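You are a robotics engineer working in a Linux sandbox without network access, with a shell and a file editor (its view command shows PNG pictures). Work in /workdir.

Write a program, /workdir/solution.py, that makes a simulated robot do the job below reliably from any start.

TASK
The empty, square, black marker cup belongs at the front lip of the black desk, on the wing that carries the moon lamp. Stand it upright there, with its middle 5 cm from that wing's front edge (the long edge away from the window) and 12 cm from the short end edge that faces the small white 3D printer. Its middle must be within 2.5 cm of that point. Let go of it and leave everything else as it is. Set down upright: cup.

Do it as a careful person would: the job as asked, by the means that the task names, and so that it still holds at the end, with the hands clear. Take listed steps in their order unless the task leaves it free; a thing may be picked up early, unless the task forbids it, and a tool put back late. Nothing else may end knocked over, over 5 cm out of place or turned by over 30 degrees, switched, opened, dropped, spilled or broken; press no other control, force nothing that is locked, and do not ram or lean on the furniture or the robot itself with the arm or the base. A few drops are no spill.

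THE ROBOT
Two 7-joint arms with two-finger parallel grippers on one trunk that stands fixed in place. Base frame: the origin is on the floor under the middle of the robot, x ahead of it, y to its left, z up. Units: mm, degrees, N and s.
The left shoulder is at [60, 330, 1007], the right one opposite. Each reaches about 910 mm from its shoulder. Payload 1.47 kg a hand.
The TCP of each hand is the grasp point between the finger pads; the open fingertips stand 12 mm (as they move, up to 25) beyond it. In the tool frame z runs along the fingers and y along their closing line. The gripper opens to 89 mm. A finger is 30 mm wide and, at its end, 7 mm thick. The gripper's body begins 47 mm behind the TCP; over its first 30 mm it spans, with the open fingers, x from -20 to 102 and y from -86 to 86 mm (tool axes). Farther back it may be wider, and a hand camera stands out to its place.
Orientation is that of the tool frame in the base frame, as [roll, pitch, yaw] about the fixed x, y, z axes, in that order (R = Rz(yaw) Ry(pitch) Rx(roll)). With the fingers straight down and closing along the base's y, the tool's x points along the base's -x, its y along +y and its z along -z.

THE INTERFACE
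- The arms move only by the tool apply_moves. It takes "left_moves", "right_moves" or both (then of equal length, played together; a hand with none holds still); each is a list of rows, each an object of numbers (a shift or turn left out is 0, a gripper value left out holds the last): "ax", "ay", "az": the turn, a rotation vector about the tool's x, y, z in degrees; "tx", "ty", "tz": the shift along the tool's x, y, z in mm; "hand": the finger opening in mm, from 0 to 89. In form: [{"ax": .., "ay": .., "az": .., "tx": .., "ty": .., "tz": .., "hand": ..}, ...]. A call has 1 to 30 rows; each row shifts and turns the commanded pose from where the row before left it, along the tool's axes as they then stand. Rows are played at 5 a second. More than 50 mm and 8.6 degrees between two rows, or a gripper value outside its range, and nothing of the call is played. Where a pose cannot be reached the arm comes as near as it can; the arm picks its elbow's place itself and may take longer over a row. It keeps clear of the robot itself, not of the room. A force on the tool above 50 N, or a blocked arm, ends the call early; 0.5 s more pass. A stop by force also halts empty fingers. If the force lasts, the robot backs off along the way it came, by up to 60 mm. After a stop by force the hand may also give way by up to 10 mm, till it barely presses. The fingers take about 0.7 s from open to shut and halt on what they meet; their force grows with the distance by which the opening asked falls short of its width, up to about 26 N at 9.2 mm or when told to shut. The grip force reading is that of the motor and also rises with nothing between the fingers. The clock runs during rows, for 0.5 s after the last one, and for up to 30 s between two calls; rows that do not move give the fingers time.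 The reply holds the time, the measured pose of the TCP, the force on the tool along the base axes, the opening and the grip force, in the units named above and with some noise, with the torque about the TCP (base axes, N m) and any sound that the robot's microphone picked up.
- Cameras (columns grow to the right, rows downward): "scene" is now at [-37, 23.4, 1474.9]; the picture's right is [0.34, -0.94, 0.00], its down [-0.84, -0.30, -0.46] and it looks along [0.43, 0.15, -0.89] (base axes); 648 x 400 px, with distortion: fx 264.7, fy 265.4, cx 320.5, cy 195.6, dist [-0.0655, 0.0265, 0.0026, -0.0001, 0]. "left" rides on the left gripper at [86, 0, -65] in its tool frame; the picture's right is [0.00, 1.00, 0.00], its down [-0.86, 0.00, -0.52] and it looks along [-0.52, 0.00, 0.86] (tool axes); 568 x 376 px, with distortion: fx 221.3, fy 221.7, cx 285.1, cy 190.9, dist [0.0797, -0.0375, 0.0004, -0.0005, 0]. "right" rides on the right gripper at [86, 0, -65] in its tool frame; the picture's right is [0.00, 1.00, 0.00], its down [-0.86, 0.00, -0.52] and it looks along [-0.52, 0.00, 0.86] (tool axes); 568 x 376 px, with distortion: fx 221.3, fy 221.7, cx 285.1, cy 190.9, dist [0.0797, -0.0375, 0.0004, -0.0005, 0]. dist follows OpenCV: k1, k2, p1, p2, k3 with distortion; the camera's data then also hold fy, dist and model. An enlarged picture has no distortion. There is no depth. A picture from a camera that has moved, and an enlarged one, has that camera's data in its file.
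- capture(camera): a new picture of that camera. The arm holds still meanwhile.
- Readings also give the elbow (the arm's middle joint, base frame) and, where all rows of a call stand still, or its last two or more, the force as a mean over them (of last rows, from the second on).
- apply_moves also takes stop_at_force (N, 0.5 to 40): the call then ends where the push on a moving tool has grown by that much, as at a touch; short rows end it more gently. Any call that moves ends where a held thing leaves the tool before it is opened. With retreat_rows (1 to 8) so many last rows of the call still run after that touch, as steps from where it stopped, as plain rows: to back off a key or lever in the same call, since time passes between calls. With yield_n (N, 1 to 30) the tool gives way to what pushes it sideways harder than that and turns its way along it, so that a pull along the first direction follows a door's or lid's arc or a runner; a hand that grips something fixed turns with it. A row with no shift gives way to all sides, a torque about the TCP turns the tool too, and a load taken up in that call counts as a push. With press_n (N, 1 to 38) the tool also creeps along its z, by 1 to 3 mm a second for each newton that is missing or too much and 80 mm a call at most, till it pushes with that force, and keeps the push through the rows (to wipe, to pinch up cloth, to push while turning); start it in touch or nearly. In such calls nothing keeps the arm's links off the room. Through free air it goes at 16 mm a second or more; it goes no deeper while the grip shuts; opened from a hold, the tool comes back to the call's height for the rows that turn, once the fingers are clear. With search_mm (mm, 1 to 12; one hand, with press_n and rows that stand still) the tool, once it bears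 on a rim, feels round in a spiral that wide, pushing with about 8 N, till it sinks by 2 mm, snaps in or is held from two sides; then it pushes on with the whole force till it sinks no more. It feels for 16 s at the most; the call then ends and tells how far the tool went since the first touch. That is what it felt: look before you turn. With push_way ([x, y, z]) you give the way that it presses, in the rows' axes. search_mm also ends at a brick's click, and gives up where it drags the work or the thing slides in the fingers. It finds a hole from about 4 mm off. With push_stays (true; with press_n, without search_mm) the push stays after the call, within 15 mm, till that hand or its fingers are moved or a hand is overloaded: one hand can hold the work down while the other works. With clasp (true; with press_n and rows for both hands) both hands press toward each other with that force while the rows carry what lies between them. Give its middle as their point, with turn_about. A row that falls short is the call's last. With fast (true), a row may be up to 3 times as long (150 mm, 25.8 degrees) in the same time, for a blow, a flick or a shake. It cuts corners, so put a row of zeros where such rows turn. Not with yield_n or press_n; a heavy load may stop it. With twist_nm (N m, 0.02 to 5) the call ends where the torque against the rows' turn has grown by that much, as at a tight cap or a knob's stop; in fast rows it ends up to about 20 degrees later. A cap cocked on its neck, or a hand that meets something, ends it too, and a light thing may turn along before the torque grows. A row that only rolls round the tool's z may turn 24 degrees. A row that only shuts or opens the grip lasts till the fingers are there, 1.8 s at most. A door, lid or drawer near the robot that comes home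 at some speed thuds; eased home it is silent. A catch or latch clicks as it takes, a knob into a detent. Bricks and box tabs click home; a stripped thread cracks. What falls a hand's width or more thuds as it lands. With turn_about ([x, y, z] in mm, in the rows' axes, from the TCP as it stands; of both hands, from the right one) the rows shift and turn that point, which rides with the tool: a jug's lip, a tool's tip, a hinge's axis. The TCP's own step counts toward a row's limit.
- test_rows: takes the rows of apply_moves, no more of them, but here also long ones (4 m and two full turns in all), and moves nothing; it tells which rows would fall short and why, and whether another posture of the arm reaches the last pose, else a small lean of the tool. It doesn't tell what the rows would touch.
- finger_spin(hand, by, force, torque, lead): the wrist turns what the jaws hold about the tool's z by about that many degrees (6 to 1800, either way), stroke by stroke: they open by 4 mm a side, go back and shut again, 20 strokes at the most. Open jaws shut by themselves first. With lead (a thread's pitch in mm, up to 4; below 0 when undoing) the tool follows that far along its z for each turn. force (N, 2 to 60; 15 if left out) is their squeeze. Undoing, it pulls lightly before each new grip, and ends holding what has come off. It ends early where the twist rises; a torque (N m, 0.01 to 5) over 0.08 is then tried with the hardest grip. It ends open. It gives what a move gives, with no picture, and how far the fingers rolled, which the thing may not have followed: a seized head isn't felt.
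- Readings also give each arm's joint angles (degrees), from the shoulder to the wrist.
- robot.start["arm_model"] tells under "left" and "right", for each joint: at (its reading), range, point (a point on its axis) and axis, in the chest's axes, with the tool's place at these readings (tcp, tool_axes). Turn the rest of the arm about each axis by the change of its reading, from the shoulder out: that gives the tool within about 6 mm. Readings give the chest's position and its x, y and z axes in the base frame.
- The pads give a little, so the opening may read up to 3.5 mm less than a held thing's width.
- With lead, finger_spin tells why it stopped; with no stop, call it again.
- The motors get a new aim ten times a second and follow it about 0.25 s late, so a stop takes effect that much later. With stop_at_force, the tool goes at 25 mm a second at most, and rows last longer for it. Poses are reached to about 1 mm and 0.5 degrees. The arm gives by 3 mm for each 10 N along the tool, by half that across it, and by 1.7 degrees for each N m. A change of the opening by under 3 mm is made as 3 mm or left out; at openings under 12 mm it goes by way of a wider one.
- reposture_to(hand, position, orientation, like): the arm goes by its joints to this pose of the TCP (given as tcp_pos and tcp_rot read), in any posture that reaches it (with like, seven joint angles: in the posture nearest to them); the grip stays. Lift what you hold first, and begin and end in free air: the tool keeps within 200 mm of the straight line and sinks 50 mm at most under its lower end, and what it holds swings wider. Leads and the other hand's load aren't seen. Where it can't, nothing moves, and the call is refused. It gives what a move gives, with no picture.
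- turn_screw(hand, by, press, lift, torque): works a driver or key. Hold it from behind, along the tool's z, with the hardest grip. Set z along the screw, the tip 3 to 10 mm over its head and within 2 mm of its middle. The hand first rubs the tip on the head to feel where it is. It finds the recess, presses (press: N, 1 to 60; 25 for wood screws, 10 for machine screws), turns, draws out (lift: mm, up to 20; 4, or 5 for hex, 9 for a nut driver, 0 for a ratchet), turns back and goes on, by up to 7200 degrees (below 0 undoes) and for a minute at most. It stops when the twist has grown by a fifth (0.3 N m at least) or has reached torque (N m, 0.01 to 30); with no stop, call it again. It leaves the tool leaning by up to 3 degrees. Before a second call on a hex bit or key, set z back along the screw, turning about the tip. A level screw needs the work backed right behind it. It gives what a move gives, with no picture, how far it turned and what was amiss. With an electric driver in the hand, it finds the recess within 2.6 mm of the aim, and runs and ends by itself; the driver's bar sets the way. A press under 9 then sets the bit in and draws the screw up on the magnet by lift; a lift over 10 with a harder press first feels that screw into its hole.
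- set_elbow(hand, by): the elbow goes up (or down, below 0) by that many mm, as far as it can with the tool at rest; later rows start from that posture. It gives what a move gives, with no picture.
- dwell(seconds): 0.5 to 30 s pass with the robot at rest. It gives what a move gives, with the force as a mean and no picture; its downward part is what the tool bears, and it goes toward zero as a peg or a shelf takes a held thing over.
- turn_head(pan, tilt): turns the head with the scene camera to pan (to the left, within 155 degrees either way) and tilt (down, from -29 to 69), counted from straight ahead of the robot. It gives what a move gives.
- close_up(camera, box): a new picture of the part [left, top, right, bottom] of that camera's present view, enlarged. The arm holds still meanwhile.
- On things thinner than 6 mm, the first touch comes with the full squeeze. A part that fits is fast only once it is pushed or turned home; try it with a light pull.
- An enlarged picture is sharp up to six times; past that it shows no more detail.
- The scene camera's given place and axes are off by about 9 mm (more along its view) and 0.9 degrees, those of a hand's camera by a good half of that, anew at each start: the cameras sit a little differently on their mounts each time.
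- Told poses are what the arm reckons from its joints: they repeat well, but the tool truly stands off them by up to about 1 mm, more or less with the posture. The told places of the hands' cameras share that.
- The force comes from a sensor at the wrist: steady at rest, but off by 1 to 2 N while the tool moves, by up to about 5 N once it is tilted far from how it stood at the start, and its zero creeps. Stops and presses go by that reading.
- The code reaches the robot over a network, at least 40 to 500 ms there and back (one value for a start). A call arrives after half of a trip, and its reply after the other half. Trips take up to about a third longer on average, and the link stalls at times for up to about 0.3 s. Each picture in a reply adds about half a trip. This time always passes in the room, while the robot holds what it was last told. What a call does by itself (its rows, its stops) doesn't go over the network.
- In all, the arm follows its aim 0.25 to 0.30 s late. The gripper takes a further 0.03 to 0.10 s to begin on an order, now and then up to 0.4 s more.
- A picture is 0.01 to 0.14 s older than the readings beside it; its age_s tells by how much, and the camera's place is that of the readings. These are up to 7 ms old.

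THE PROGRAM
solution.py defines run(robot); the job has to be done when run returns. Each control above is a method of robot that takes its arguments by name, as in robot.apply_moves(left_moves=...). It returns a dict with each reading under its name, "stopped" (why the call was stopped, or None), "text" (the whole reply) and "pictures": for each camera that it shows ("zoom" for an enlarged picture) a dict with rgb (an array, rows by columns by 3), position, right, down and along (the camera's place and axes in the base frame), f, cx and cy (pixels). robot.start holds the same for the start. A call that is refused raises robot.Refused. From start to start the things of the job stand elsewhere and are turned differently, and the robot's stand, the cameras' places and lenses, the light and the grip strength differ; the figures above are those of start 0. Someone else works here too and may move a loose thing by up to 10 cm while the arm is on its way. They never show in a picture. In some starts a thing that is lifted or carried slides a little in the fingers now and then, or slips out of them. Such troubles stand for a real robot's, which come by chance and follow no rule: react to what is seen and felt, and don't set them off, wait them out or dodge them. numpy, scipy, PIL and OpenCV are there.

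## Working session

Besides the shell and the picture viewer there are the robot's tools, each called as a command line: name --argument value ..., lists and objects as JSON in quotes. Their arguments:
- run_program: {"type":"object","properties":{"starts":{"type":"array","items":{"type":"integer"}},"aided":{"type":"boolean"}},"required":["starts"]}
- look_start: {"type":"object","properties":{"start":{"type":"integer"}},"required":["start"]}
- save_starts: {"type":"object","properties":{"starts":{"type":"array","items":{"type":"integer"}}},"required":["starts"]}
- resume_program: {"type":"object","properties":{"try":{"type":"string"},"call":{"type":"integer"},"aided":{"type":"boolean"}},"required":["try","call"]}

Start 0 reads:
time: 0.0
left_tcp_pos: [430.6, 169.5, 1051.4]
left_tcp_rot: [180.0, 0.0, -180.0]
left_wrist_force: [0.0, 0.0, 0.0]
left_torque: [0.0, 0.0, 0.0]
left_finger_gap: 88.9
left_finger_force: 0.0
left_joint angles: [39.7, -15.2, -14.2, 118.3, -3.8, 76.4, -153.2]
left_elbow: [47.1, 357.9, 1302.9]
right_tcp_pos: [426.6, -178.9, 1069.1]
right_tcp_rot: [-179.9, 0.0, 179.9]
right_wrist_force: [0.0, 0.0, 0.0]
right_torque: [0.0, 0.0, 0.0]
right_finger_gap: 88.9
right_finger_force: 0.1
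right_joint angles: [83.3, -26.8, -48.4, 115.8, -19.9, 83.3, -139.4]
right_elbow: [87.0, -435.1, 1284.0]
chest position: [0.1, 0.1, 1006.9]
chest axes: [[1.0, 0.0, 0.0], [0.0, 1.0, 0.0], [0.0, 0.0, 1.0]]
head pan, tilt: [19.8, 62.9]
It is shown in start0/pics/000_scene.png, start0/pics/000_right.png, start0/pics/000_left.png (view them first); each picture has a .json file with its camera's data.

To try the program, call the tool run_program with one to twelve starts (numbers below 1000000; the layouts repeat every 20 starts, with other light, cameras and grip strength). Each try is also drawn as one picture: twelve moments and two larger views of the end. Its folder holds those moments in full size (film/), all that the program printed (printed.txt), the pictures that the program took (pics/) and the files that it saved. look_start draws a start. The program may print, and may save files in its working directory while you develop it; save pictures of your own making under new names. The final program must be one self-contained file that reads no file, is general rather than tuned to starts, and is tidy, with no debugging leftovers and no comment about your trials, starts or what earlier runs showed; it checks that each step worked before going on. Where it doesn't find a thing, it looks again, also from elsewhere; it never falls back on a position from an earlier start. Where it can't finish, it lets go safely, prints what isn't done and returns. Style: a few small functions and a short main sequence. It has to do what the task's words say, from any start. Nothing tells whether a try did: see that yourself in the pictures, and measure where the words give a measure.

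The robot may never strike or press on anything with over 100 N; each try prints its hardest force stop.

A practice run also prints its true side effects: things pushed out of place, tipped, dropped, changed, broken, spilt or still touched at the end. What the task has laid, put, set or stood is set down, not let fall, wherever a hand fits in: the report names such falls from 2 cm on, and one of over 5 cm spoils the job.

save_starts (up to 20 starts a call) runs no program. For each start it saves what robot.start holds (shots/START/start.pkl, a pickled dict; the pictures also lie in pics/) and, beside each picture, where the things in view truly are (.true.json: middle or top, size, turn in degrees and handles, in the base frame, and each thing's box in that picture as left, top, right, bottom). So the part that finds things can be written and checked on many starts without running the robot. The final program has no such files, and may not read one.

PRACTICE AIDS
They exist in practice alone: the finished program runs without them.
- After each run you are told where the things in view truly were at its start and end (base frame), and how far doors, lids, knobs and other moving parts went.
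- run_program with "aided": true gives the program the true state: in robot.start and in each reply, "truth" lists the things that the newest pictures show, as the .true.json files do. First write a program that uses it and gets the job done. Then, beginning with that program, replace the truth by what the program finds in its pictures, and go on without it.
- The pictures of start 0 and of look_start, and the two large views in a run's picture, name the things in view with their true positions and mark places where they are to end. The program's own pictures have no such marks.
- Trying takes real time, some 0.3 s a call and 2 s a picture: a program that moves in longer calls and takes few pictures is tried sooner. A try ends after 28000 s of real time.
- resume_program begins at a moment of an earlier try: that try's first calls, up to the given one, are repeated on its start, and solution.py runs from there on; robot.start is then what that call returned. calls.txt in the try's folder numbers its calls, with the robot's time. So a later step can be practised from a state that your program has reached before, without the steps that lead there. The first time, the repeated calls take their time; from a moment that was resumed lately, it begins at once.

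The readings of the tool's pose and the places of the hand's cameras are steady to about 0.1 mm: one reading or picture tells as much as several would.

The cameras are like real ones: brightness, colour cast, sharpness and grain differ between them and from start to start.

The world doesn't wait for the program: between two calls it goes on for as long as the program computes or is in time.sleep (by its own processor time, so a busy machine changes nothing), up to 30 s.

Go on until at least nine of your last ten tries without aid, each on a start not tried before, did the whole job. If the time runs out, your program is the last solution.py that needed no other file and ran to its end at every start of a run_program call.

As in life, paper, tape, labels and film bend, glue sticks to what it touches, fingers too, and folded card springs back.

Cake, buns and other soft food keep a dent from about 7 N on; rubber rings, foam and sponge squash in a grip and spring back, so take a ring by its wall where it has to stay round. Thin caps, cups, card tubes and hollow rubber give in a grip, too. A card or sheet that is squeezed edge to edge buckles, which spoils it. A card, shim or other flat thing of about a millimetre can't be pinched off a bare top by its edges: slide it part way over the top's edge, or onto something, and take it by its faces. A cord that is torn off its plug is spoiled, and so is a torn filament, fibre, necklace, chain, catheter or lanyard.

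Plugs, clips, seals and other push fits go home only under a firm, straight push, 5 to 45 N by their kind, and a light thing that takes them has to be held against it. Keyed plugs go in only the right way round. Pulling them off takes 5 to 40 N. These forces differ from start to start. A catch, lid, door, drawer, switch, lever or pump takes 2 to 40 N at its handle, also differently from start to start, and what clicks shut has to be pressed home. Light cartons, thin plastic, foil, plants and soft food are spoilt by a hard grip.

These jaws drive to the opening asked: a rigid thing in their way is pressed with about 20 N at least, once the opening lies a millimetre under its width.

```bash
cd /workdir && ls -laR . | head -50 && cat start0/pics/*.json
```

```text
.:
total 16
drwxr-xr-x  4 agent agent 4096 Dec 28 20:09 .
drwxr-xr-x 22 root  root  4096 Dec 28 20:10 ..
drwxr-xr-x  2 agent agent 4096 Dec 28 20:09 pics
drwxr-xr-x  3 agent agent 4096 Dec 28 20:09 start0

./pics:
total 8
drwxr-xr-x 2 agent agent 4096 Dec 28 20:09 .
drwxr-xr-x 4 agent agent 4096 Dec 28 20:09 ..

./start0:
total 12
drwxr-xr-x 3 agent agent 4096 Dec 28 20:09 .
drwxr-xr-x 4 agent agent 4096 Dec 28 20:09 ..
drwxr-xr-x 2 agent agent 4096 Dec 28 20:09 pics

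./start0/pics:
total 980
drwxr-xr-x 2 agent agent   4096 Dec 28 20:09 .
drwxr-xr-x 3 agent agent   4096 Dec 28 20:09 ..
-rw-r--r-- 1 agent agent    267 Jan  1  1970 000_left.json
-rw-r--r-- 1 agent agent 310806 Jan  1  1970 000_left.png
-rw-r--r-- 1 agent agent    272 Jan  1  1970 000_right.json
-rw-r--r-- 1 agent agent 295675 Jan  1  1970 000_right.png
-rw-r--r-- 1 agent agent    273 Jan  1  1970 000_scene.json
-rw-r--r-- 1 agent agent 369889 Jan  1  1970 000_scene.png
{"position": [343.4, 168.6, 1115.8], "right": [-0.0006, 1.0, 0.0], "down": [0.855, 0.0004, 0.5186], "along": [0.5186, 0.0003, -0.855], "f": 221.3, "cx": 285.1, "cy": 190.9, "fy": 221.7, "dist": [0.0797, -0.0375, 0.0004, -0.0005, 0], "model": "radial", "age_s": 0.043}{"position": [339.9, -179.7, 1133.6], "right": [0.0002, 1.0, -0.001], "down": [0.8557, 0.0003, 0.5174], "along": [0.5174, -0.001, -0.8557], "f": 221.3, "cx": 285.1, "cy": 190.9, "fy": 221.7, "dist": [0.0797, -0.0375, 0.0004, -0.0005, 0], "model": "radial", "age_s": 0.038}{"position": [-37.0, 23.4, 1474.9], "right": [0.3385, -0.941, 0.0], "down": [-0.8377, -0.3013, -0.4555], "along": [0.4286, 0.1542, -0.8902], "f": 264.7, "cx": 320.5, "cy": 195.6, "fy": 265.4, "dist": [-0.0655, 0.0265, 0.0026, -0.0001, 0], "model": "radial", "age_s": 0.042}
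```

View /workdir/start0/pics/000_scene.png

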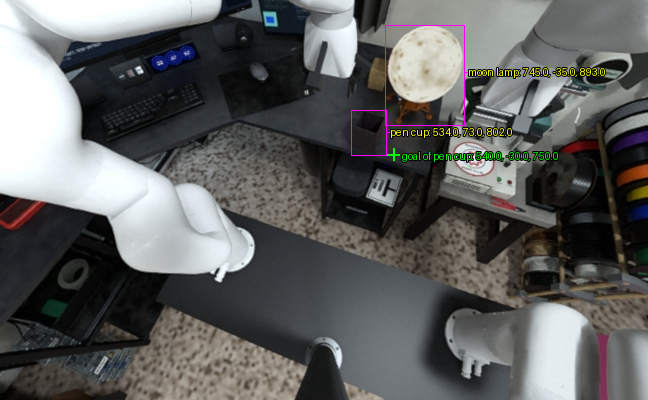

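View /workdir/start0/pics/000_right.png

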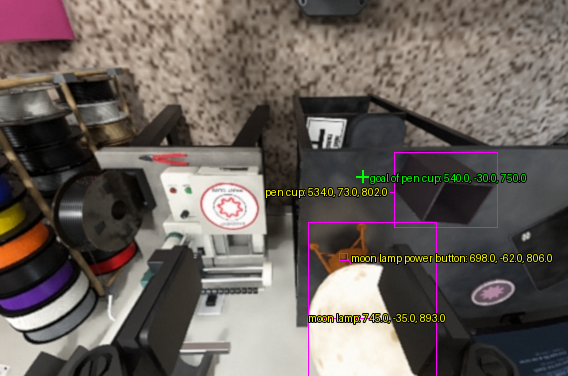

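View /workdir/start0/pics/000_left.png

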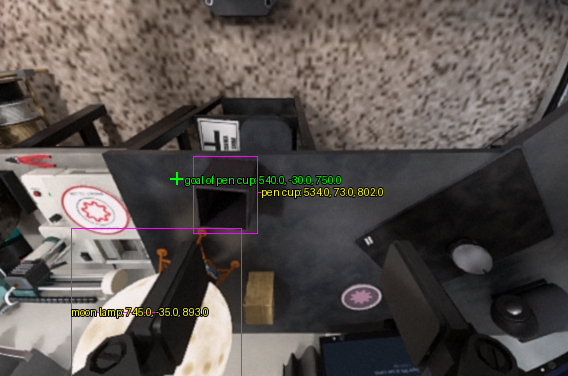

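save_starts --starts '[0,1,2,3,4,5,6,7,8,9,10,11,12,13,14,15,16,17,18,19]'

```text
shots/0: start.pkl, pics/000_scene.true.json, pics/000_right.true.json, pics/000_left.true.json
shots/1: start.pkl, pics/000_scene.true.json, pics/000_right.true.json, pics/000_left.true.json
shots/2: start.pkl, pics/000_scene.true.json, pics/000_right.true.json, pics/000_left.true.json
shots/3: start.pkl, pics/000_scene.true.json, pics/000_right.true.json, pics/000_left.true.json
shots/4: start.pkl, pics/000_scene.true.json, pics/000_right.true.json, pics/000_left.true.json
shots/5: start.pkl, pics/000_scene.true.json, pics/000_right.true.json, pics/000_left.true.json
shots/6: start.pkl, pics/000_scene.true.json, pics/000_right.true.json, pics/000_left.true.json
shots/7: start.pkl, pics/000_scene.true.json, pics/000_right.true.json, pics/000_left.true.json
shots/8: start.pkl, pics/000_scene.true.json, pics/000_right.true.json, pics/000_left.true.json
shots/9: start.pkl, pics/000_scene.true.json, pics/000_right.true.json, pics/000_left.true.json
shots/10: start.pkl, pics/000_scene.true.json, pics/000_right.true.json, pics/000_left.true.json
shots/11: start.pkl, pics/000_scene.true.json, pics/000_right.true.json, pics/000_left.true.json
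shots/12: start.pkl, pics/000_scene.true.json, pics/000_right.true.json, pics/000_left.true.json
shots/13: start.pkl, pics/000_scene.true.json, pics/000_right.true.json, pics/000_left.true.json
shots/14: start.pkl, pics/000_scene.true.json, pics/000_right.true.json, pics/000_left.true.json
shots/15: start.pkl, pics/000_scene.true.json, pics/000_right.true.json, pics/000_left.true.json
shots/16: start.pkl, pics/000_scene.true.json, pics/000_right.true.json, pics/000_left.true.json
shots/17: start.pkl, pics/000_scene.true.json, pics/000_right.true.json, pics/000_left.true.json
shots/18: start.pkl, pics/000_scene.true.json, pics/000_right.true.json, pics/000_left.true.json
shots/19: start.pkl, pics/000_scene.true.json, pics/000_right.true.json, pics/000_left.true.json
```

```bash
cd /workdir && ls -R shots/0 && cat shots/0/pics/*.true.json; python3 -c "
import pickle
s=pickle.load(open('shots/0/start.pkl','rb'))
for k,v in s.items():
    if k=='pictures':
        for c,p in v.items(): print(c,{kk:(vv if kk!='rgb' else vv.shape) for kk,vv in p.items()})
    else: print(k,':',v)
"; python3 -V; python3 -c "import cv2,scipy,numpy;print(cv2.__version__,scipy.__version__,numpy.__version__)"; nproc; free -g
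```

```text
shots/0:
pics
start.pkl

shots/0/pics:
000_left.json
000_left.png
000_left.true.json
000_right.json
000_right.png
000_right.true.json
000_scene.json
000_scene.png
000_scene.true.json
{"time_s": 0.0, "things": [{"name": "pen cup", "centre": [534.0, 73.0, 802.0], "size": [75.0, 75.0, 105.0], "yaw": -96.0, "tilt": 0, "foot_top_z": [750.0, 855.0], "box": [193, 156, 257, 233]}, {"name": "desk right wing", "top": [650.0, 80.0, 750.0], "size": [280.0, 400.0], "yaw": 0.0}, {"name": "moon lamp", "centre": [745.0, -35.0, 893.0], "size": [216.0, 216.0, 286.0], "yaw": -60.0, "tilt": 0, "foot_top_z": [750.0, 1036.0], "box": [71, 228, 241, 400]}, {"name": "moon lamp power button", "centre": [698.0, -62.0, 806.0], "handles": [[696.0, -64.0, 806.0]], "moves": "slides", "axis": [0.87, 0.5, 0.0], "now": -0.0, "shut_open": [0.0, 2.0]}]}{"time_s": 0.0, "things": [{"name": "pen cup", "centre": [534.0, 73.0, 802.0], "size": [75.0, 75.0, 105.0], "yaw": -96.0, "tilt": 0, "foot_top_z": [750.0, 855.0], "box": [394, 152, 497, 227]}, {"name": "desk right wing", "top": [650.0, 80.0, 750.0], "size": [280.0, 400.0], "yaw": 0.0}, {"name": "moon lamp", "centre": [745.0, -35.0, 893.0], "size": [216.0, 216.0, 286.0], "yaw": -60.0, "tilt": 0, "foot_top_z": [750.0, 1036.0], "box": [308, 222, 436, 418]}, {"name": "moon lamp power button", "centre": [698.0, -62.0, 806.0], "handles": [[696.0, -64.0, 806.0]], "moves": "slides", "axis": [0.87, 0.5, 0.0], "now": -0.0, "shut_open": [0.0, 2.0], "box": [339, 253, 347, 260]}]}{"time_s": 0.0, "things": [{"name": "pen cup", "centre": [534.0, 73.0, 802.0], "size": [75.0, 75.0, 105.0], "yaw": -96.0, "tilt": 0, "foot_top_z": [750.0, 855.0], "box": [351, 110, 386, 155]}, {"name": "desk right wing", "top": [650.0, 80.0, 750.0], "size": [280.0, 400.0], "yaw": 0.0},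 {"name": "moon lamp", "centre": [745.0, -35.0, 893.0], "size": [216.0, 216.0, 286.0], "yaw": -60.0, "tilt": 0, "foot_top_z": [750.0, 1036.0], "box": [385, 25, 464, 125]}, {"name": "moon lamp power button", "centre": [698.0, -62.0, 806.0], "handles": [[696.0, -64.0, 806.0]], "moves": "slides", "axis": [0.87, 0.5, 0.0], "now": -0.0, "shut_open": [0.0, 2.0]}]}stopped : None
text : time: 0.0
left_tcp_pos: [430.6, 169.5, 1051.4]
left_tcp_rot: [180.0, 0.0, -180.0]
left_wrist_force: [0.0, 0.0, 0.0]
left_torque: [0.0, 0.0, 0.0]
left_finger_gap: 88.9
left_finger_force: 0.0
left_joint angles: [39.7, -15.2, -14.2, 118.3, -3.8, 76.4, -153.2]
left_elbow: [47.1, 357.9, 1302.9]
right_tcp_pos: [426.6, -178.9, 1069.1]
right_tcp_rot: [-179.9, 0.0, 179.9]
right_wrist_force: [0.0, 0.0, 0.0]
right_torque: [0.0, 0.0, 0.0]
right_finger_gap: 88.9
right_finger_force: 0.1
right_joint angles: [83.3, -26.8, -48.4, 115.8, -19.9, 83.3, -139.4]
right_elbow: [87.0, -435.1, 1284.0]
chest position: [0.1, 0.1, 1006.9]
chest axes: [[1.0, 0.0, 0.0], [0.0, 1.0, 0.0], [0.0, 0.0, 1.0]]
head pan, tilt: [19.8, 62.9]
time : 0.0
left_tcp_pos : [430.6, 169.5, 1051.4]
left_tcp_rot : [180.0, 0.0, -180.0]
left_wrist_force : [0.0, 0.0, 0.0]
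left_torque : [0.0, 0.0, 0.0]
left_finger_gap : 88.9
left_finger_force : 0.0
left_joint angles : [39.7, -15.2, -14.2, 118.3, -3.8, 76.4, -153.2]
left_elbow : [47.1, 357.9, 1302.9]
right_tcp_pos : [426.6, -178.9, 1069.1]
right_tcp_rot : [-179.9, 0.0, 179.9]
right_wrist_force : [0.0, 0.0, 0.0]
right_torque : [0.0, 0.0, 0.0]
right_finger_gap : 88.9
right_finger_force : 0.1
right_joint angles : [83.3, -26.8, -48.4, 115.8, -19.9, 83.3, -139.4]
right_elbow : [87.0, -435.1, 1284.0]
chest position : [0.1, 0.1, 1006.9]
chest axes : [[1.0, 0.0, 0.0], [0.0, 1.0, 0.0], [0.0, 0.0, 1.0]]
head pan, tilt : [19.8, 62.9]
scene {'position': array([ -37. ,   23.4, 1474.9]), 'right': array([ 0.3385, -0.941 ,  0.    ]), 'down': array([-0.8377, -0.3013, -0.4555]), 'along': array([ 0.4286,  0.1542, -0.8902]), 'f': 264.7, 'cx': 320.5, 'cy': 195.6, 'fy': 265.4, 'dist': array([-0.0655,  0.0265,  0.0026, -0.0001,  0.    ]), 'model': 'radial', 'age_s': 0.042, 'rgb': (400, 648, 3)}
right {'position': array([ 339.9, -179.7, 1133.6]), 'right': array([ 2.e-04,  1.e+00, -1.e-03]), 'down': array([8.557e-01, 3.000e-04, 5.174e-01]), 'along': array([ 0.5174, -0.001 , -0.8557]), 'f': 221.3, 'cx': 285.1, 'cy': 190.9, 'fy': 221.7, 'dist': array([ 0.0797, -0.0375,  0.0004, -0.0005,  0.    ]), 'model': 'radial', 'age_s': 0.038, 'rgb': (376, 568, 3)}
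left {'position': array([ 343.4,  168.6, 1115.8]), 'right': array([-6.e-04,  1.e+00,  0.e+00]), 'down': array([8.550e-01, 4.000e-04, 5.186e-01]), 'along': array([ 5.186e-01,  3.000e-04, -8.550e-01]), 'f': 221.3, 'cx': 285.1, 'cy': 190.9, 'fy': 221.7, 'dist': array([ 0.0797, -0.0375,  0.0004, -0.0005,  0.    ]), 'model': 'radial', 'age_s': 0.043, 'rgb': (376, 568, 3)}
arm_model : {'left': {'at': [39.67, -15.17, -14.24, 118.29, -3.81, 76.44, -153.21], 'range': [[-175.0, 175.0], [-116.0, 118.0], [-175.0, 175.0], [-3.0, 181.0], [-175.0, 175.0], [-95.0, 178.0], [-175.0, 175.0]], 'point': [[60.0, 330.0, 0.0], [60.0, 330.0, 0.0], [1.0, 379.0, 282.8], [47.0, 357.5, 296.1], [362.7, 203.9, 291.2], [362.7, 203.9, 291.2], [430.6, 169.6, 194.2]], 'axis': [[0.0, 0.0, -1.0], [0.6383, 0.7698, 0.0], [0.2015, -0.1671, -0.9651], [0.436, 0.8977, -0.0644], [-0.8679, 0.4383, 0.2339], [0.4508, 0.8926, 0.0003], [-0.0006, 0.0, 1.0]], 'slides': [False, False, False, False, False, False, False], 'tcp': [430.7, 169.6, 44.4], 'tool_axes': [[-1.0, 0.0002, -0.0006], [0.0002, 1.0, 0.0], [0.0006, 0.0, -1.0]]}, 'right': {'at': [83.25, -26.79, -48.39, 115.77, -19.86, 83.26, -139.39], 'range': [[-175.0, 175.0], [-116.0, 118.0], [-175.0, 175.0], [-3.0, 181.0], [-175.0, 175.0], [-95.0, 178.0], [-175.0, 175.0]], 'point': [[60.0, -330.0, 0.0], [60.0, -330.0, 0.0], [44.5, -461.1, 261.6], [87.1, -434.8, 277.3], [369.2, -228.1, 309.0], [369.2, -228.1, 309.0], [426.9, -178.8, 211.9]], 'axis': [[0.0, 0.0, 1.0], [-0.9931, 0.1175, 0.0], [-0.053, -0.4475, 0.8927], [-0.581, 0.7409, 0.337], [0.7544, 0.6456, -0.1187], [-0.6502, 0.7598, -0.0004], [-0.0008, -0.0012, -1.0]], 'slides': [False, False, False, False, False, False, False], 'tcp': [426.7, -179.0, 62.1], 'tool_axes': [[-1.0, 0.0009, 0.0008], [0.0009, 1.0, -0.0012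], [-0.0008, -0.0012, -1.0]]}}
Python 3.13.15
4.12.0 1.16.1 2.3.5
2
               total        used        free      shared  buff/cache   available
Mem:               3           0           3           0           0           3
Swap:              0           0           0
```

```bash
cd /workdir && python3 -c "
import pickle,json
for i in range(20):
    s=pickle.load(open(f'shots/{i}/start.pkl','rb'))
    th={}
    for c in ['scene','left','right']:
        for t in json.load(open(f'shots/{i}/pics/000_{c}.true.json'))['things']: th.setdefault(t['name'],t)
    print(i,s['left_tcp_pos'],s['left_tcp_rot'],s['right_tcp_pos'],s['right_tcp_rot'],s['head pan, tilt'],s['chest position'], s['pictures']['scene']['position'])
    for n,t in th.items():
        if 'button' not in n: print('    ',n,{k:v for k,v in t.items() if k not in('name','box')})
"
cat > sheet.py <<'E'
import sys,cv2,numpy as np
def sheet(files,out,cols=2,scale=1.0,gamma=1.0):
    ims=[]
    for f in files:
        im=cv2.imread(f) if isinstance(f,str) else f
        if gamma!=1: im=(255*(im/255.)**gamma).astype(np.uint8)
        if scale!=1: im=cv2.resize(im,None,fx=scale,fy=scale,interpolation=cv2.INTER_AREA if scale<1 else cv2.INTER_CUBIC)
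        im=im.copy()
        if isinstance(f,str): cv2.putText(im,f[-38:],(3,12),0,0.4,(0,255,255),1)
        ims.append(im)
    H=max(i.shape[0] for i in ims);W=max(i.shape[1] for i in ims)
    rows=(len(ims)+cols-1)//cols
    S=np.zeros((rows*H,cols*W,3),np.uint8)
    for k,im in enumerate(ims):
        S[k//cols*H:k//cols*H+im.shape[0],k%cols*W:k%cols*W+im.shape[1]]=im
    cv2.imwrite(out,S)
E
python3 -c "
from sheet import *
for k in range(2):
  sheet([f'shots/{i}/pics/000_scene.png' for i in range(k*10,k*10+10)],f'pics/s{k}.png',3,gamma=0.7)
"
```

```text
0 [430.6, 169.5, 1051.4] [180.0, 0.0, -180.0] [426.6, -178.9, 1069.1] [-179.9, 0.0, 179.9] [19.8, 62.9] [0.1, 0.1, 1006.9] [ -37.    23.4 1474.9]
     pen cup {'centre': [534.0, 73.0, 802.0], 'size': [75.0, 75.0, 105.0], 'yaw': -96.0, 'tilt': 0, 'foot_top_z': [750.0, 855.0]}
     desk right wing {'top': [650.0, 80.0, 750.0], 'size': [280.0, 400.0], 'yaw': 0.0}
     moon lamp {'centre': [745.0, -35.0, 893.0], 'size': [216.0, 216.0, 286.0], 'yaw': -60.0, 'tilt': 0, 'foot_top_z': [750.0, 1036.0]}
1 [413.7, 208.0, 1071.0] [-180.0, 0.0, 180.0] [442.9, -133.7, 1054.7] [-180.0, 0.0, -180.0] [23.3, 48.2] [0.1, -0.0, 1006.9] [ -22.    34.5 1495.1]
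     pen cup {'centre': [585.0, 155.0, 802.0], 'size': [75.0, 75.0, 105.0], 'yaw': -74.0, 'tilt': 0, 'foot_top_z': [750.0, 855.0]}
     desk right wing {'top': [650.0, 130.0, 750.0], 'size': [280.0, 400.0], 'yaw': 0.0}
2 [491.5, 88.2, 1049.7] [179.9, 0.1, -179.9] [380.6, -263.0, 1069.8] [180.0, 0.1, 179.7] [20.0, 39.4] [0.0, 0.0, 1007.0] [ -12.4   32.5 1509.1]
     pen cup {'centre': [655.0, -51.0, 802.0], 'size': [75.0, 75.0, 105.0], 'yaw': -23.0, 'tilt': 0, 'foot_top_z': [750.0, 855.0]}
     desk right wing {'top': [700.0, 30.0, 750.0], 'size': [280.0, 400.0], 'yaw': 0.0}
     moon lamp {'centre': [872.0, -85.0, 893.0], 'size': [216.0, 216.0, 286.0], 'yaw': -60.0, 'tilt': 0, 'foot_top_z': [750.0, 1036.0]}
3 [472.4, 249.7, 985.9] [-180.0, 0.1, 180.0] [541.5, -186.7, 971.8] [-180.0, 0.0, 180.0] [29.9, 66.6] [0.2, 0.1, 1006.9] [ -46.8   31.8 1470.5]
     pen cup {'centre': [536.0, 108.0, 802.0], 'size': [75.0, 75.0, 105.0], 'yaw': -67.0, 'tilt': 0, 'foot_top_z': [750.0, 855.0]}
     desk right wing {'top': [650.0, 130.0, 750.0], 'size': [280.0, 400.0], 'yaw': 0.0}
     small printer print head {'centre': [760.0, -355.0, 778.0], 'moves': 'slides', 'axis': [0.0, -1.0, 0.0], 'now': 0.0, 'shut_open': [-135.0, 5.0]}
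     small printer arm {'centre': [781.0, -360.0, 777.0], 'moves': 'slides', 'axis': [0.0, 0.0, 1.0], 'now': -0.3, 'shut_open': [-112.0, 80.0]}
     moon lamp {'centre': [866.0, 15.0, 893.0], 'size': [216.0, 216.0, 286.0], 'yaw': -60.0, 'tilt': 0, 'foot_top_z': [750.0, 1036.0]}
     round sign {'centre': [700.0, -285.0, 626.0], 'size': [157.0, 157.0, 5.0], 'yaw': -90.0, 'tilt': 0, 'foot_top_z': [624.0, 629.0]}
     small printer bed {'centre': [704.0, -285.0, 619.0], 'moves': 'slides', 'axis': [1.0, 0.0, 0.0], 'now': -0.0, 'shut_open': [-10.0, 120.0]}
     mouse mat {'centre': [682.0, 570.0, 751.0], 'size': [330.0, 270.0, 3.0], 'yaw': -48.0, 'tilt': 0, 'foot_top_z': [750.0, 753.0]}
4 [572.6, 218.1, 984.8] [179.9, 0.1, -179.9] [580.9, -327.7, 1010.0] [-180.0, 0.0, 179.7] [21.6, 47.0] [-0.1, -0.1, 1006.9] [ -19.9   32.5 1496.8]
     pen cup {'centre': [639.0, 0.0, 802.0], 'size': [75.0, 75.0, 105.0], 'yaw': 7.0, 'tilt': 0, 'foot_top_z': [750.0, 855.0]}
     desk right wing {'top': [650.0, 80.0, 750.0], 'size': [280.0, 400.0], 'yaw': 0.0}
     small printer print head {'centre': [760.0, -405.0, 778.0], 'moves': 'slides', 'axis': [0.0, -1.0, 0.0], 'now': 0.0, 'shut_open': [-135.0, 5.0]}
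     small printer arm {'centre': [781.0, -410.0, 777.0], 'moves': 'slides', 'axis': [0.0, 0.0, 1.0], 'now': -0.3, 'shut_open': [-112.0, 80.0]}
     moon lamp {'centre': [846.0, -35.0, 893.0], 'size': [216.0, 216.0, 286.0], 'yaw': -60.0, 'tilt': 0, 'foot_top_z': [750.0, 1036.0]}
     mouse mat {'centre': [682.0, 520.0, 751.0], 'size': [330.0, 270.0, 3.0], 'yaw': -48.0, 'tilt': 0, 'foot_top_z': [750.0, 753.0]}
     round sign {'centre': [700.0, -335.0, 626.0], 'size': [157.0, 157.0, 5.0], 'yaw': -90.0, 'tilt': 0, 'foot_top_z': [624.0, 629.0]}
     small printer bed {'centre': [704.0, -335.0, 619.0], 'moves': 'slides', 'axis': [1.0, 0.0, 0.0], 'now': -0.0, 'shut_open': [-10.0, 120.0]}
     coaster {'centre': [885.0, 360.0, 754.0], 'size': [100.0, 99.0, 8.0], 'yaw': 0.0, 'tilt': 0, 'foot_top_z': [750.0, 758.0]}
     wooden block {'centre': [931.0, 105.0, 792.0], 'size': [70.0, 60.0, 85.0], 'yaw': 0.0, 'tilt': 0, 'foot_top_z': [750.0, 835.0]}
     computer mouse {'centre': [720.0, 560.0, 771.0], 'size': [60.0, 107.0, 37.0], 'yaw': -40.0, 'tilt': 0, 'foot_top_z': [753.0, 790.0]}
     small printer {'centre': [769.0, -423.0, 791.0], 'size': [335.0, 322.0, 482.0], 'yaw': -90.0, 'tilt': 0, 'foot_top_z': [550.0, 1032.0]}
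5 [436.2, 258.7, 1048.4] [-180.0, 0.0, -180.0] [430.9, -169.2, 1022.4] [180.0, 0.0, 180.0] [5.3, 53.3] [0.0, 0.0, 1006.9] [ -20.9    7.5 1487.5]
     pen cup {'centre': [634.0, 76.0, 802.0], 'size': [75.0, 75.0, 105.0], 'yaw': 89.0, 'tilt': 0, 'foot_top_z': [750.0, 855.0]}
     desk right wing {'top': [700.0, 80.0, 750.0], 'size': [280.0, 400.0], 'yaw': 0.0}
6 [469.9, 225.2, 1006.9] [180.0, 0.0, -180.0] [439.9, -144.4, 1039.9] [-180.0, 0.0, -180.0] [26.3, 61.2] [-0.2, -0.1, 1007.3] [ -38.    31.7 1477. ]
     pen cup {'centre': [582.0, 89.0, 802.0], 'size': [75.0, 75.0, 105.0], 'yaw': 87.0, 'tilt': 0, 'foot_top_z': [750.0, 855.0]}
     desk right wing {'top': [650.0, 80.0, 750.0], 'size': [280.0, 400.0], 'yaw': 0.0}
     moon lamp {'centre': [807.0, -35.0, 893.0], 'size': [216.0, 216.0, 286.0], 'yaw': -60.0, 'tilt': 0, 'foot_top_z': [750.0, 1036.0]}
     mouse mat {'centre': [682.0, 520.0, 751.0], 'size': [330.0, 270.0, 3.0], 'yaw': -48.0, 'tilt': 0, 'foot_top_z': [750.0, 753.0]}
7 [591.1, 203.1, 981.8] [180.0, 0.0, 180.0] [434.4, -160.2, 1006.4] [-179.9, 0.1, -179.8] [-14.8, 58.0] [-0.0, -0.1, 1006.9] [ -28.8  -19.3 1481.1]
     pen cup {'centre': [690.0, 122.0, 802.0], 'size': [75.0, 75.0, 105.0], 'yaw': 8.0, 'tilt': 0, 'foot_top_z': [750.0, 855.0]}
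     desk right wing {'top': [650.0, -20.0, 750.0], 'size': [280.0, 400.0], 'yaw': 0.0}
     mouse mat {'centre': [682.0, 420.0, 751.0], 'size': [330.0, 270.0, 3.0], 'yaw': -48.0, 'tilt': 0, 'foot_top_z': [750.0, 753.0]}
     computer mouse {'centre': [720.0, 460.0, 771.0], 'size': [60.0, 107.0, 37.0], 'yaw': -40.0, 'tilt': 0, 'foot_top_z': [753.0, 790.0]}
     coaster {'centre': [885.0, 260.0, 754.0], 'size': [100.0, 99.0, 8.0], 'yaw': 0.0, 'tilt': 0, 'foot_top_z': [750.0, 758.0]}
     moon lamp {'centre': [935.0, -26.0, 893.0], 'size': [216.0, 216.0, 286.0], 'yaw': -60.0, 'tilt': 0, 'foot_top_z': [750.0, 1036.0]}
8 [422.0, 189.4, 1022.1] [180.0, 0.0, 180.0] [423.1, -186.8, 1010.9] [-179.9, 0.1, -179.9] [-6.7, 41.8] [-0.0, -0.1, 1007.0] [  -9.3  -10.9 1505.1]
     pen cup {'centre': [803.0, 49.0, 802.0], 'size': [75.0, 75.0, 105.0], 'yaw': 96.0, 'tilt': 0, 'foot_top_z': [750.0, 855.0]}
     desk right wing {'top': [850.0, 80.0, 750.0], 'size': [280.0, 400.0], 'yaw': 0.0}
9 [401.9, 228.9, 1035.1] [180.0, 0.0, 179.9] [434.9, -159.6, 995.4] [179.9, 0.1, -180.0] [19.9, 61.4] [0.1, 0.2, 1006.9] [ -35.1   24.2 1476.7]
     pen cup {'centre': [525.0, 94.0, 802.0], 'size': [75.0, 75.0, 105.0], 'yaw': 98.0, 'tilt': 0, 'foot_top_z': [750.0, 855.0]}
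     desk right wing {'top': [650.0, 80.0, 750.0], 'size': [280.0, 400.0], 'yaw': 0.0}
     moon lamp {'centre': [817.0, -35.0, 893.0], 'size': [216.0, 216.0, 286.0], 'yaw': -60.0, 'tilt': 0, 'foot_top_z': [750.0, 1036.0]}
10 [394.7, 242.0, 1071.2] [179.9, 0.0, 179.9] [595.3, -179.2, 976.3] [180.0, 0.0, -180.0] [-0.3, 44.7] [-0.0, 0.1, 1007.0] [-1.1400e+01 -4.0000e-01  1.5004e+03]
     pen cup {'centre': [559.0, 115.0, 802.0], 'size': [75.0, 75.0, 105.0], 'yaw': 106.0, 'tilt': 0, 'foot_top_z': [750.0, 855.0]}
     desk right wing {'top': [650.0, 80.0, 750.0], 'size': [280.0, 400.0], 'yaw': 0.0}
     moon lamp {'centre': [821.0, -35.0, 893.0], 'size': [216.0, 216.0, 286.0], 'yaw': -60.0, 'tilt': 0, 'foot_top_z': [750.0, 1036.0]}
     small printer print head {'centre': [760.0, -405.0, 778.0], 'moves': 'slides', 'axis': [0.0, -1.0, 0.0], 'now': 0.0, 'shut_open': [-135.0, 5.0]}
     small printer arm {'centre': [781.0, -410.0, 777.0], 'moves': 'slides', 'axis': [0.0, 0.0, 1.0], 'now': -0.3, 'shut_open': [-112.0, 80.0]}
     round sign {'centre': [700.0, -335.0, 626.0], 'size': [157.0, 157.0, 5.0], 'yaw': -90.0, 'tilt': 0, 'foot_top_z': [624.0, 629.0]}
     small printer bed {'centre': [704.0, -335.0, 619.0], 'moves': 'slides', 'axis': [1.0, 0.0, 0.0], 'now': -0.0, 'shut_open': [-10.0, 120.0]}
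11 [413.5, 207.8, 1059.4] [180.0, 0.0, -180.0] [485.9, -79.8, 989.5] [180.0, 0.0, -180.0] [15.6, 57.3] [-0.1, 0.0, 1006.9] [ -28.3   20.6 1481.9]
     pen cup {'centre': [568.0, 152.0, 802.0], 'size': [75.0, 75.0, 105.0], 'yaw': 90.0, 'tilt': 0, 'foot_top_z': [750.0, 855.0]}
     moon lamp {'centre': [858.0, 15.0, 893.0], 'size': [216.0, 216.0, 286.0], 'yaw': -60.0, 'tilt': 0, 'foot_top_z': [750.0, 1036.0]}
12 [416.6, 202.3, 1053.5] [180.0, 0.0, 180.0] [440.0, -143.1, 1011.6] [-179.9, 0.0, -180.0] [24.2, 61.2] [-0.1, 0.2, 1007.1] [ -36.9   29.3 1476.9]
     pen cup {'centre': [607.0, 201.0, 802.0], 'size': [75.0, 75.0, 105.0], 'yaw': -95.0, 'tilt': 0, 'foot_top_z': [750.0, 855.0]}
     desk right wing {'top': [650.0, 80.0, 750.0], 'size': [280.0, 400.0], 'yaw': 0.0}
13 [382.5, 260.7, 1071.4] [-179.9, 0.0, 180.0] [526.3, -90.8, 961.7] [-180.0, 0.0, -180.0] [3.8, 40.4] [-0.2, 0.1, 1006.9] [  -7.8    6.3 1507.4]
     pen cup {'centre': [623.0, 177.0, 802.0], 'size': [75.0, 75.0, 105.0], 'yaw': -16.0, 'tilt': 0, 'foot_top_z': [750.0, 855.0]}
     desk right wing {'top': [650.0, 130.0, 750.0], 'size': [280.0, 400.0], 'yaw': 0.0}
     moon lamp {'centre': [843.0, 15.0, 893.0], 'size': [216.0, 216.0, 286.0], 'yaw': -60.0, 'tilt': 0, 'foot_top_z': [750.0, 1036.0]}
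     small printer print head {'centre': [760.0, -355.0, 778.0], 'moves': 'slides', 'axis': [0.0, -1.0, 0.0], 'now': 0.0, 'shut_open': [-135.0, 5.0]}
     small printer arm {'centre': [781.0, -360.0, 777.0], 'moves': 'slides', 'axis': [0.0, 0.0, 1.0], 'now': -0.3, 'shut_open': [-112.0, 80.0]}
     round sign {'centre': [700.0, -285.0, 626.0], 'size': [157.0, 157.0, 5.0], 'yaw': -90.0, 'tilt': 0, 'foot_top_z': [624.0, 629.0]}
     small printer bed {'centre': [704.0, -285.0, 619.0], 'moves': 'slides', 'axis': [1.0, 0.0, 0.0], 'now': -0.0, 'shut_open': [-10.0, 120.0]}
14 [471.0, 251.3, 982.1] [179.8, 0.2, -180.0] [488.6, -214.5, 1000.7] [180.0, -0.1, 179.9] [1.6, 44.8] [0.0, 0.2, 1007.0] [ -11.5    2.5 1500.3]
     pen cup {'centre': [576.0, 62.0, 802.0], 'size': [75.0, 75.0, 105.0], 'yaw': -106.0, 'tilt': 0, 'foot_top_z': [750.0, 855.0]}
     desk right wing {'top': [650.0, 80.0, 750.0], 'size': [280.0, 400.0], 'yaw': 0.0}
     moon lamp {'centre': [814.0, -35.0, 893.0], 'size': [216.0, 216.0, 286.0], 'yaw': -60.0, 'tilt': 0, 'foot_top_z': [750.0, 1036.0]}
     small printer print head {'centre': [760.0, -405.0, 778.0], 'moves': 'slides', 'axis': [0.0, -1.0, 0.0], 'now': 0.0, 'shut_open': [-135.0, 5.0]}
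     mouse mat {'centre': [682.0, 520.0, 751.0], 'size': [330.0, 270.0, 3.0], 'yaw': -48.0, 'tilt': 0, 'foot_top_z': [750.0, 753.0]}
     small printer arm {'centre': [781.0, -410.0, 777.0], 'moves': 'slides', 'axis': [0.0, 0.0, 1.0], 'now': -0.3, 'shut_open': [-112.0, 80.0]}
     round sign {'centre': [700.0, -335.0, 626.0], 'size': [157.0, 157.0, 5.0], 'yaw': -90.0, 'tilt': 0, 'foot_top_z': [624.0, 629.0]}
15 [488.0, 243.1, 963.0] [180.0, 0.0, 180.0] [454.1, -88.4, 985.9] [-179.9, 0.1, -179.9] [18.1, 57.0] [0.0, -0.0, 1006.9] [ -28.9   24.  1482.4]
     pen cup {'centre': [618.0, 169.0, 802.0], 'size': [75.0, 75.0, 105.0], 'yaw': 176.0, 'tilt': 0, 'foot_top_z': [750.0, 855.0]}
     desk right wing {'top': [650.0, 130.0, 750.0], 'size': [280.0, 400.0], 'yaw': 0.0}
     moon lamp {'centre': [863.0, 15.0, 893.0], 'size': [216.0, 216.0, 286.0], 'yaw': -60.0, 'tilt': 0, 'foot_top_z': [750.0, 1036.0]}
     mouse mat {'centre': [682.0, 570.0, 751.0], 'size': [330.0, 270.0, 3.0], 'yaw': -48.0, 'tilt': 0, 'foot_top_z': [750.0, 753.0]}
16 [409.7, 216.3, 1050.3] [-179.9, 0.0, -179.9] [532.7, -196.8, 984.3] [180.0, 0.0, -180.0] [27.5, 56.4] [0.1, 0.0, 1007.0] [ -33.1   35.9 1483.3]
     pen cup {'centre': [590.0, 110.0, 802.0], 'size': [75.0, 75.0, 105.0], 'yaw': 0.0, 'tilt': 0, 'foot_top_z': [750.0, 855.0]}
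     desk right wing {'top': [650.0, 80.0, 750.0], 'size': [280.0, 400.0], 'yaw': 0.0}
     moon lamp {'centre': [796.0, -35.0, 893.0], 'size': [216.0, 216.0, 286.0], 'yaw': -60.0, 'tilt': 0, 'foot_top_z': [750.0, 1036.0]}
     small printer print head {'centre': [760.0, -405.0, 778.0], 'moves': 'slides', 'axis': [0.0, -1.0, 0.0], 'now': 0.0, 'shut_open': [-135.0, 5.0]}
     small printer arm {'centre': [781.0, -410.0, 777.0], 'moves': 'slides', 'axis': [0.0, 0.0, 1.0], 'now': -0.3, 'shut_open': [-112.0, 80.0]}
     round sign {'centre': [700.0, -335.0, 626.0], 'size': [157.0, 157.0, 5.0], 'yaw': -90.0, 'tilt': 0, 'foot_top_z': [624.0, 629.0]}
     small printer bed {'centre': [704.0, -335.0, 619.0], 'moves': 'slides', 'axis': [1.0, 0.0, 0.0], 'now': -0.0, 'shut_open': [-10.0, 120.0]}
17 [412.2, 210.9, 1032.0] [-180.0, 0.0, 180.0] [450.0, -109.5, 1026.7] [180.0, 0.1, 180.0] [-0.5, 49.2] [-0.0, -0.2, 1007.0] [-1.5900e+01 -7.0000e-01  1.4935e+03]
     pen cup {'centre': [653.0, 63.0, 802.0], 'size': [75.0, 75.0, 105.0], 'yaw': 171.0, 'tilt': 0, 'foot_top_z': [750.0, 855.0]}
     desk right wing {'top': [650.0, 130.0, 750.0], 'size': [280.0, 400.0], 'yaw': 0.0}
18 [423.4, 187.3, 1069.6] [-180.0, 0.0, -180.0] [566.4, -198.5, 969.9] [180.0, 0.0, 180.0] [9.1, 35.2] [0.1, -0.1, 1007.0] [  -4.8   15.5 1516.2]
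     pen cup {'centre': [646.0, 92.0, 802.0], 'size': [75.0, 75.0, 105.0], 'yaw': -97.0, 'tilt': 0, 'foot_top_z': [750.0, 855.0]}
     desk right wing {'top': [700.0, 80.0, 750.0], 'size': [280.0, 400.0], 'yaw': 0.0}
     moon lamp {'centre': [872.0, -35.0, 893.0], 'size': [216.0, 216.0, 286.0], 'yaw': -60.0, 'tilt': 0, 'foot_top_z': [750.0, 1036.0]}
     small printer print head {'centre': [810.0, -405.0, 778.0], 'moves': 'slides', 'axis': [0.0, -1.0, 0.0], 'now': 0.0, 'shut_open': [-135.0, 5.0]}
     small printer arm {'centre': [831.0, -410.0, 777.0], 'moves': 'slides', 'axis': [0.0, 0.0, 1.0], 'now': -0.3, 'shut_open': [-112.0, 80.0]}
     round sign {'centre': [750.0, -335.0, 626.0], 'size': [157.0, 157.0, 5.0], 'yaw': -90.0, 'tilt': 0, 'foot_top_z': [624.0, 629.0]}
     small printer bed {'centre': [754.0, -335.0, 619.0], 'moves': 'slides', 'axis': [1.0, 0.0, 0.0], 'now': -0.0, 'shut_open': [-10.0, 120.0]}
19 [435.0, 156.8, 1062.0] [180.0, 0.0, 179.9] [410.1, -214.4, 1021.8] [180.0, 0.0, 180.0] [21.4, 43.4] [-0.0, -0.0, 1006.9] [ -16.5   33.5 1502.6]
     pen cup {'centre': [617.0, 60.0, 802.0], 'size': [75.0, 75.0, 105.0], 'yaw': 0.0, 'tilt': 0, 'foot_top_z': [750.0, 855.0]}
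     moon lamp {'centre': [822.0, -85.0, 893.0], 'size': [216.0, 216.0, 286.0], 'yaw': -60.0, 'tilt': 0, 'foot_top_z': [750.0, 1036.0]}
```

View /workdir/pics/s0.png

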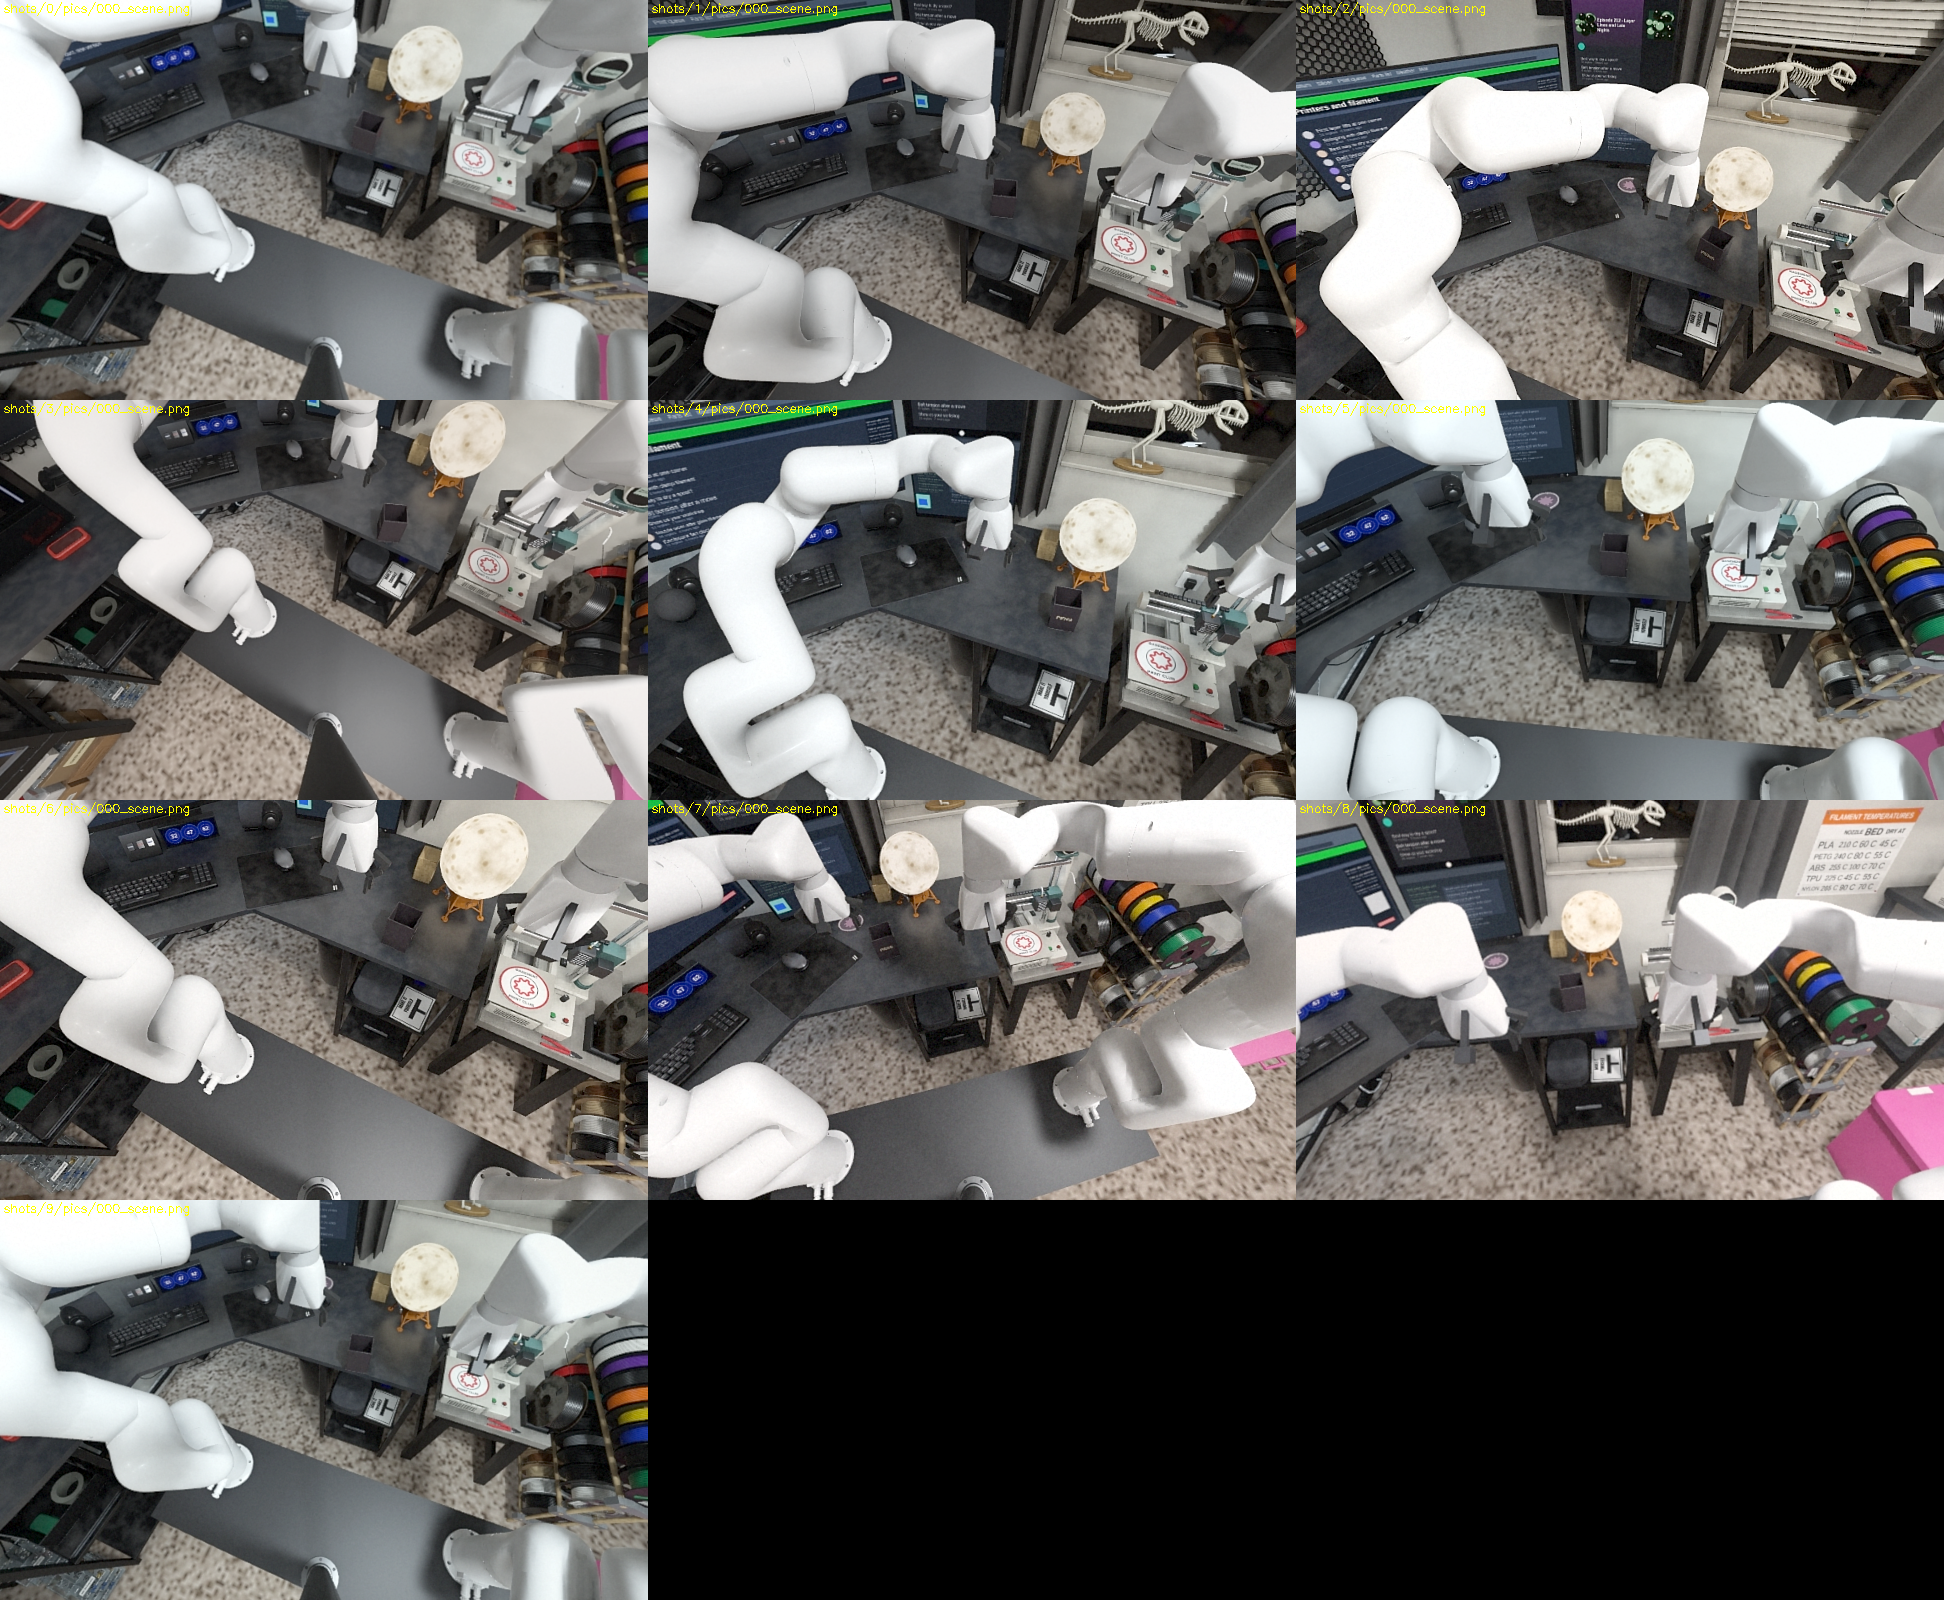

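```bash
cd /workdir && python3 -c "
from sheet import *
for k in range(2):
  sheet([f'shots/{i}/pics/000_left.png' for i in range(k*10,k*10+9)],f'pics/l{k}.png',3,gamma=0.7)
  sheet([f'shots/{i}/pics/000_right.png' for i in range(k*10,k*10+9)],f'pics/r{k}.png',3,gamma=0.7)
"
```

```text
(no output)
```

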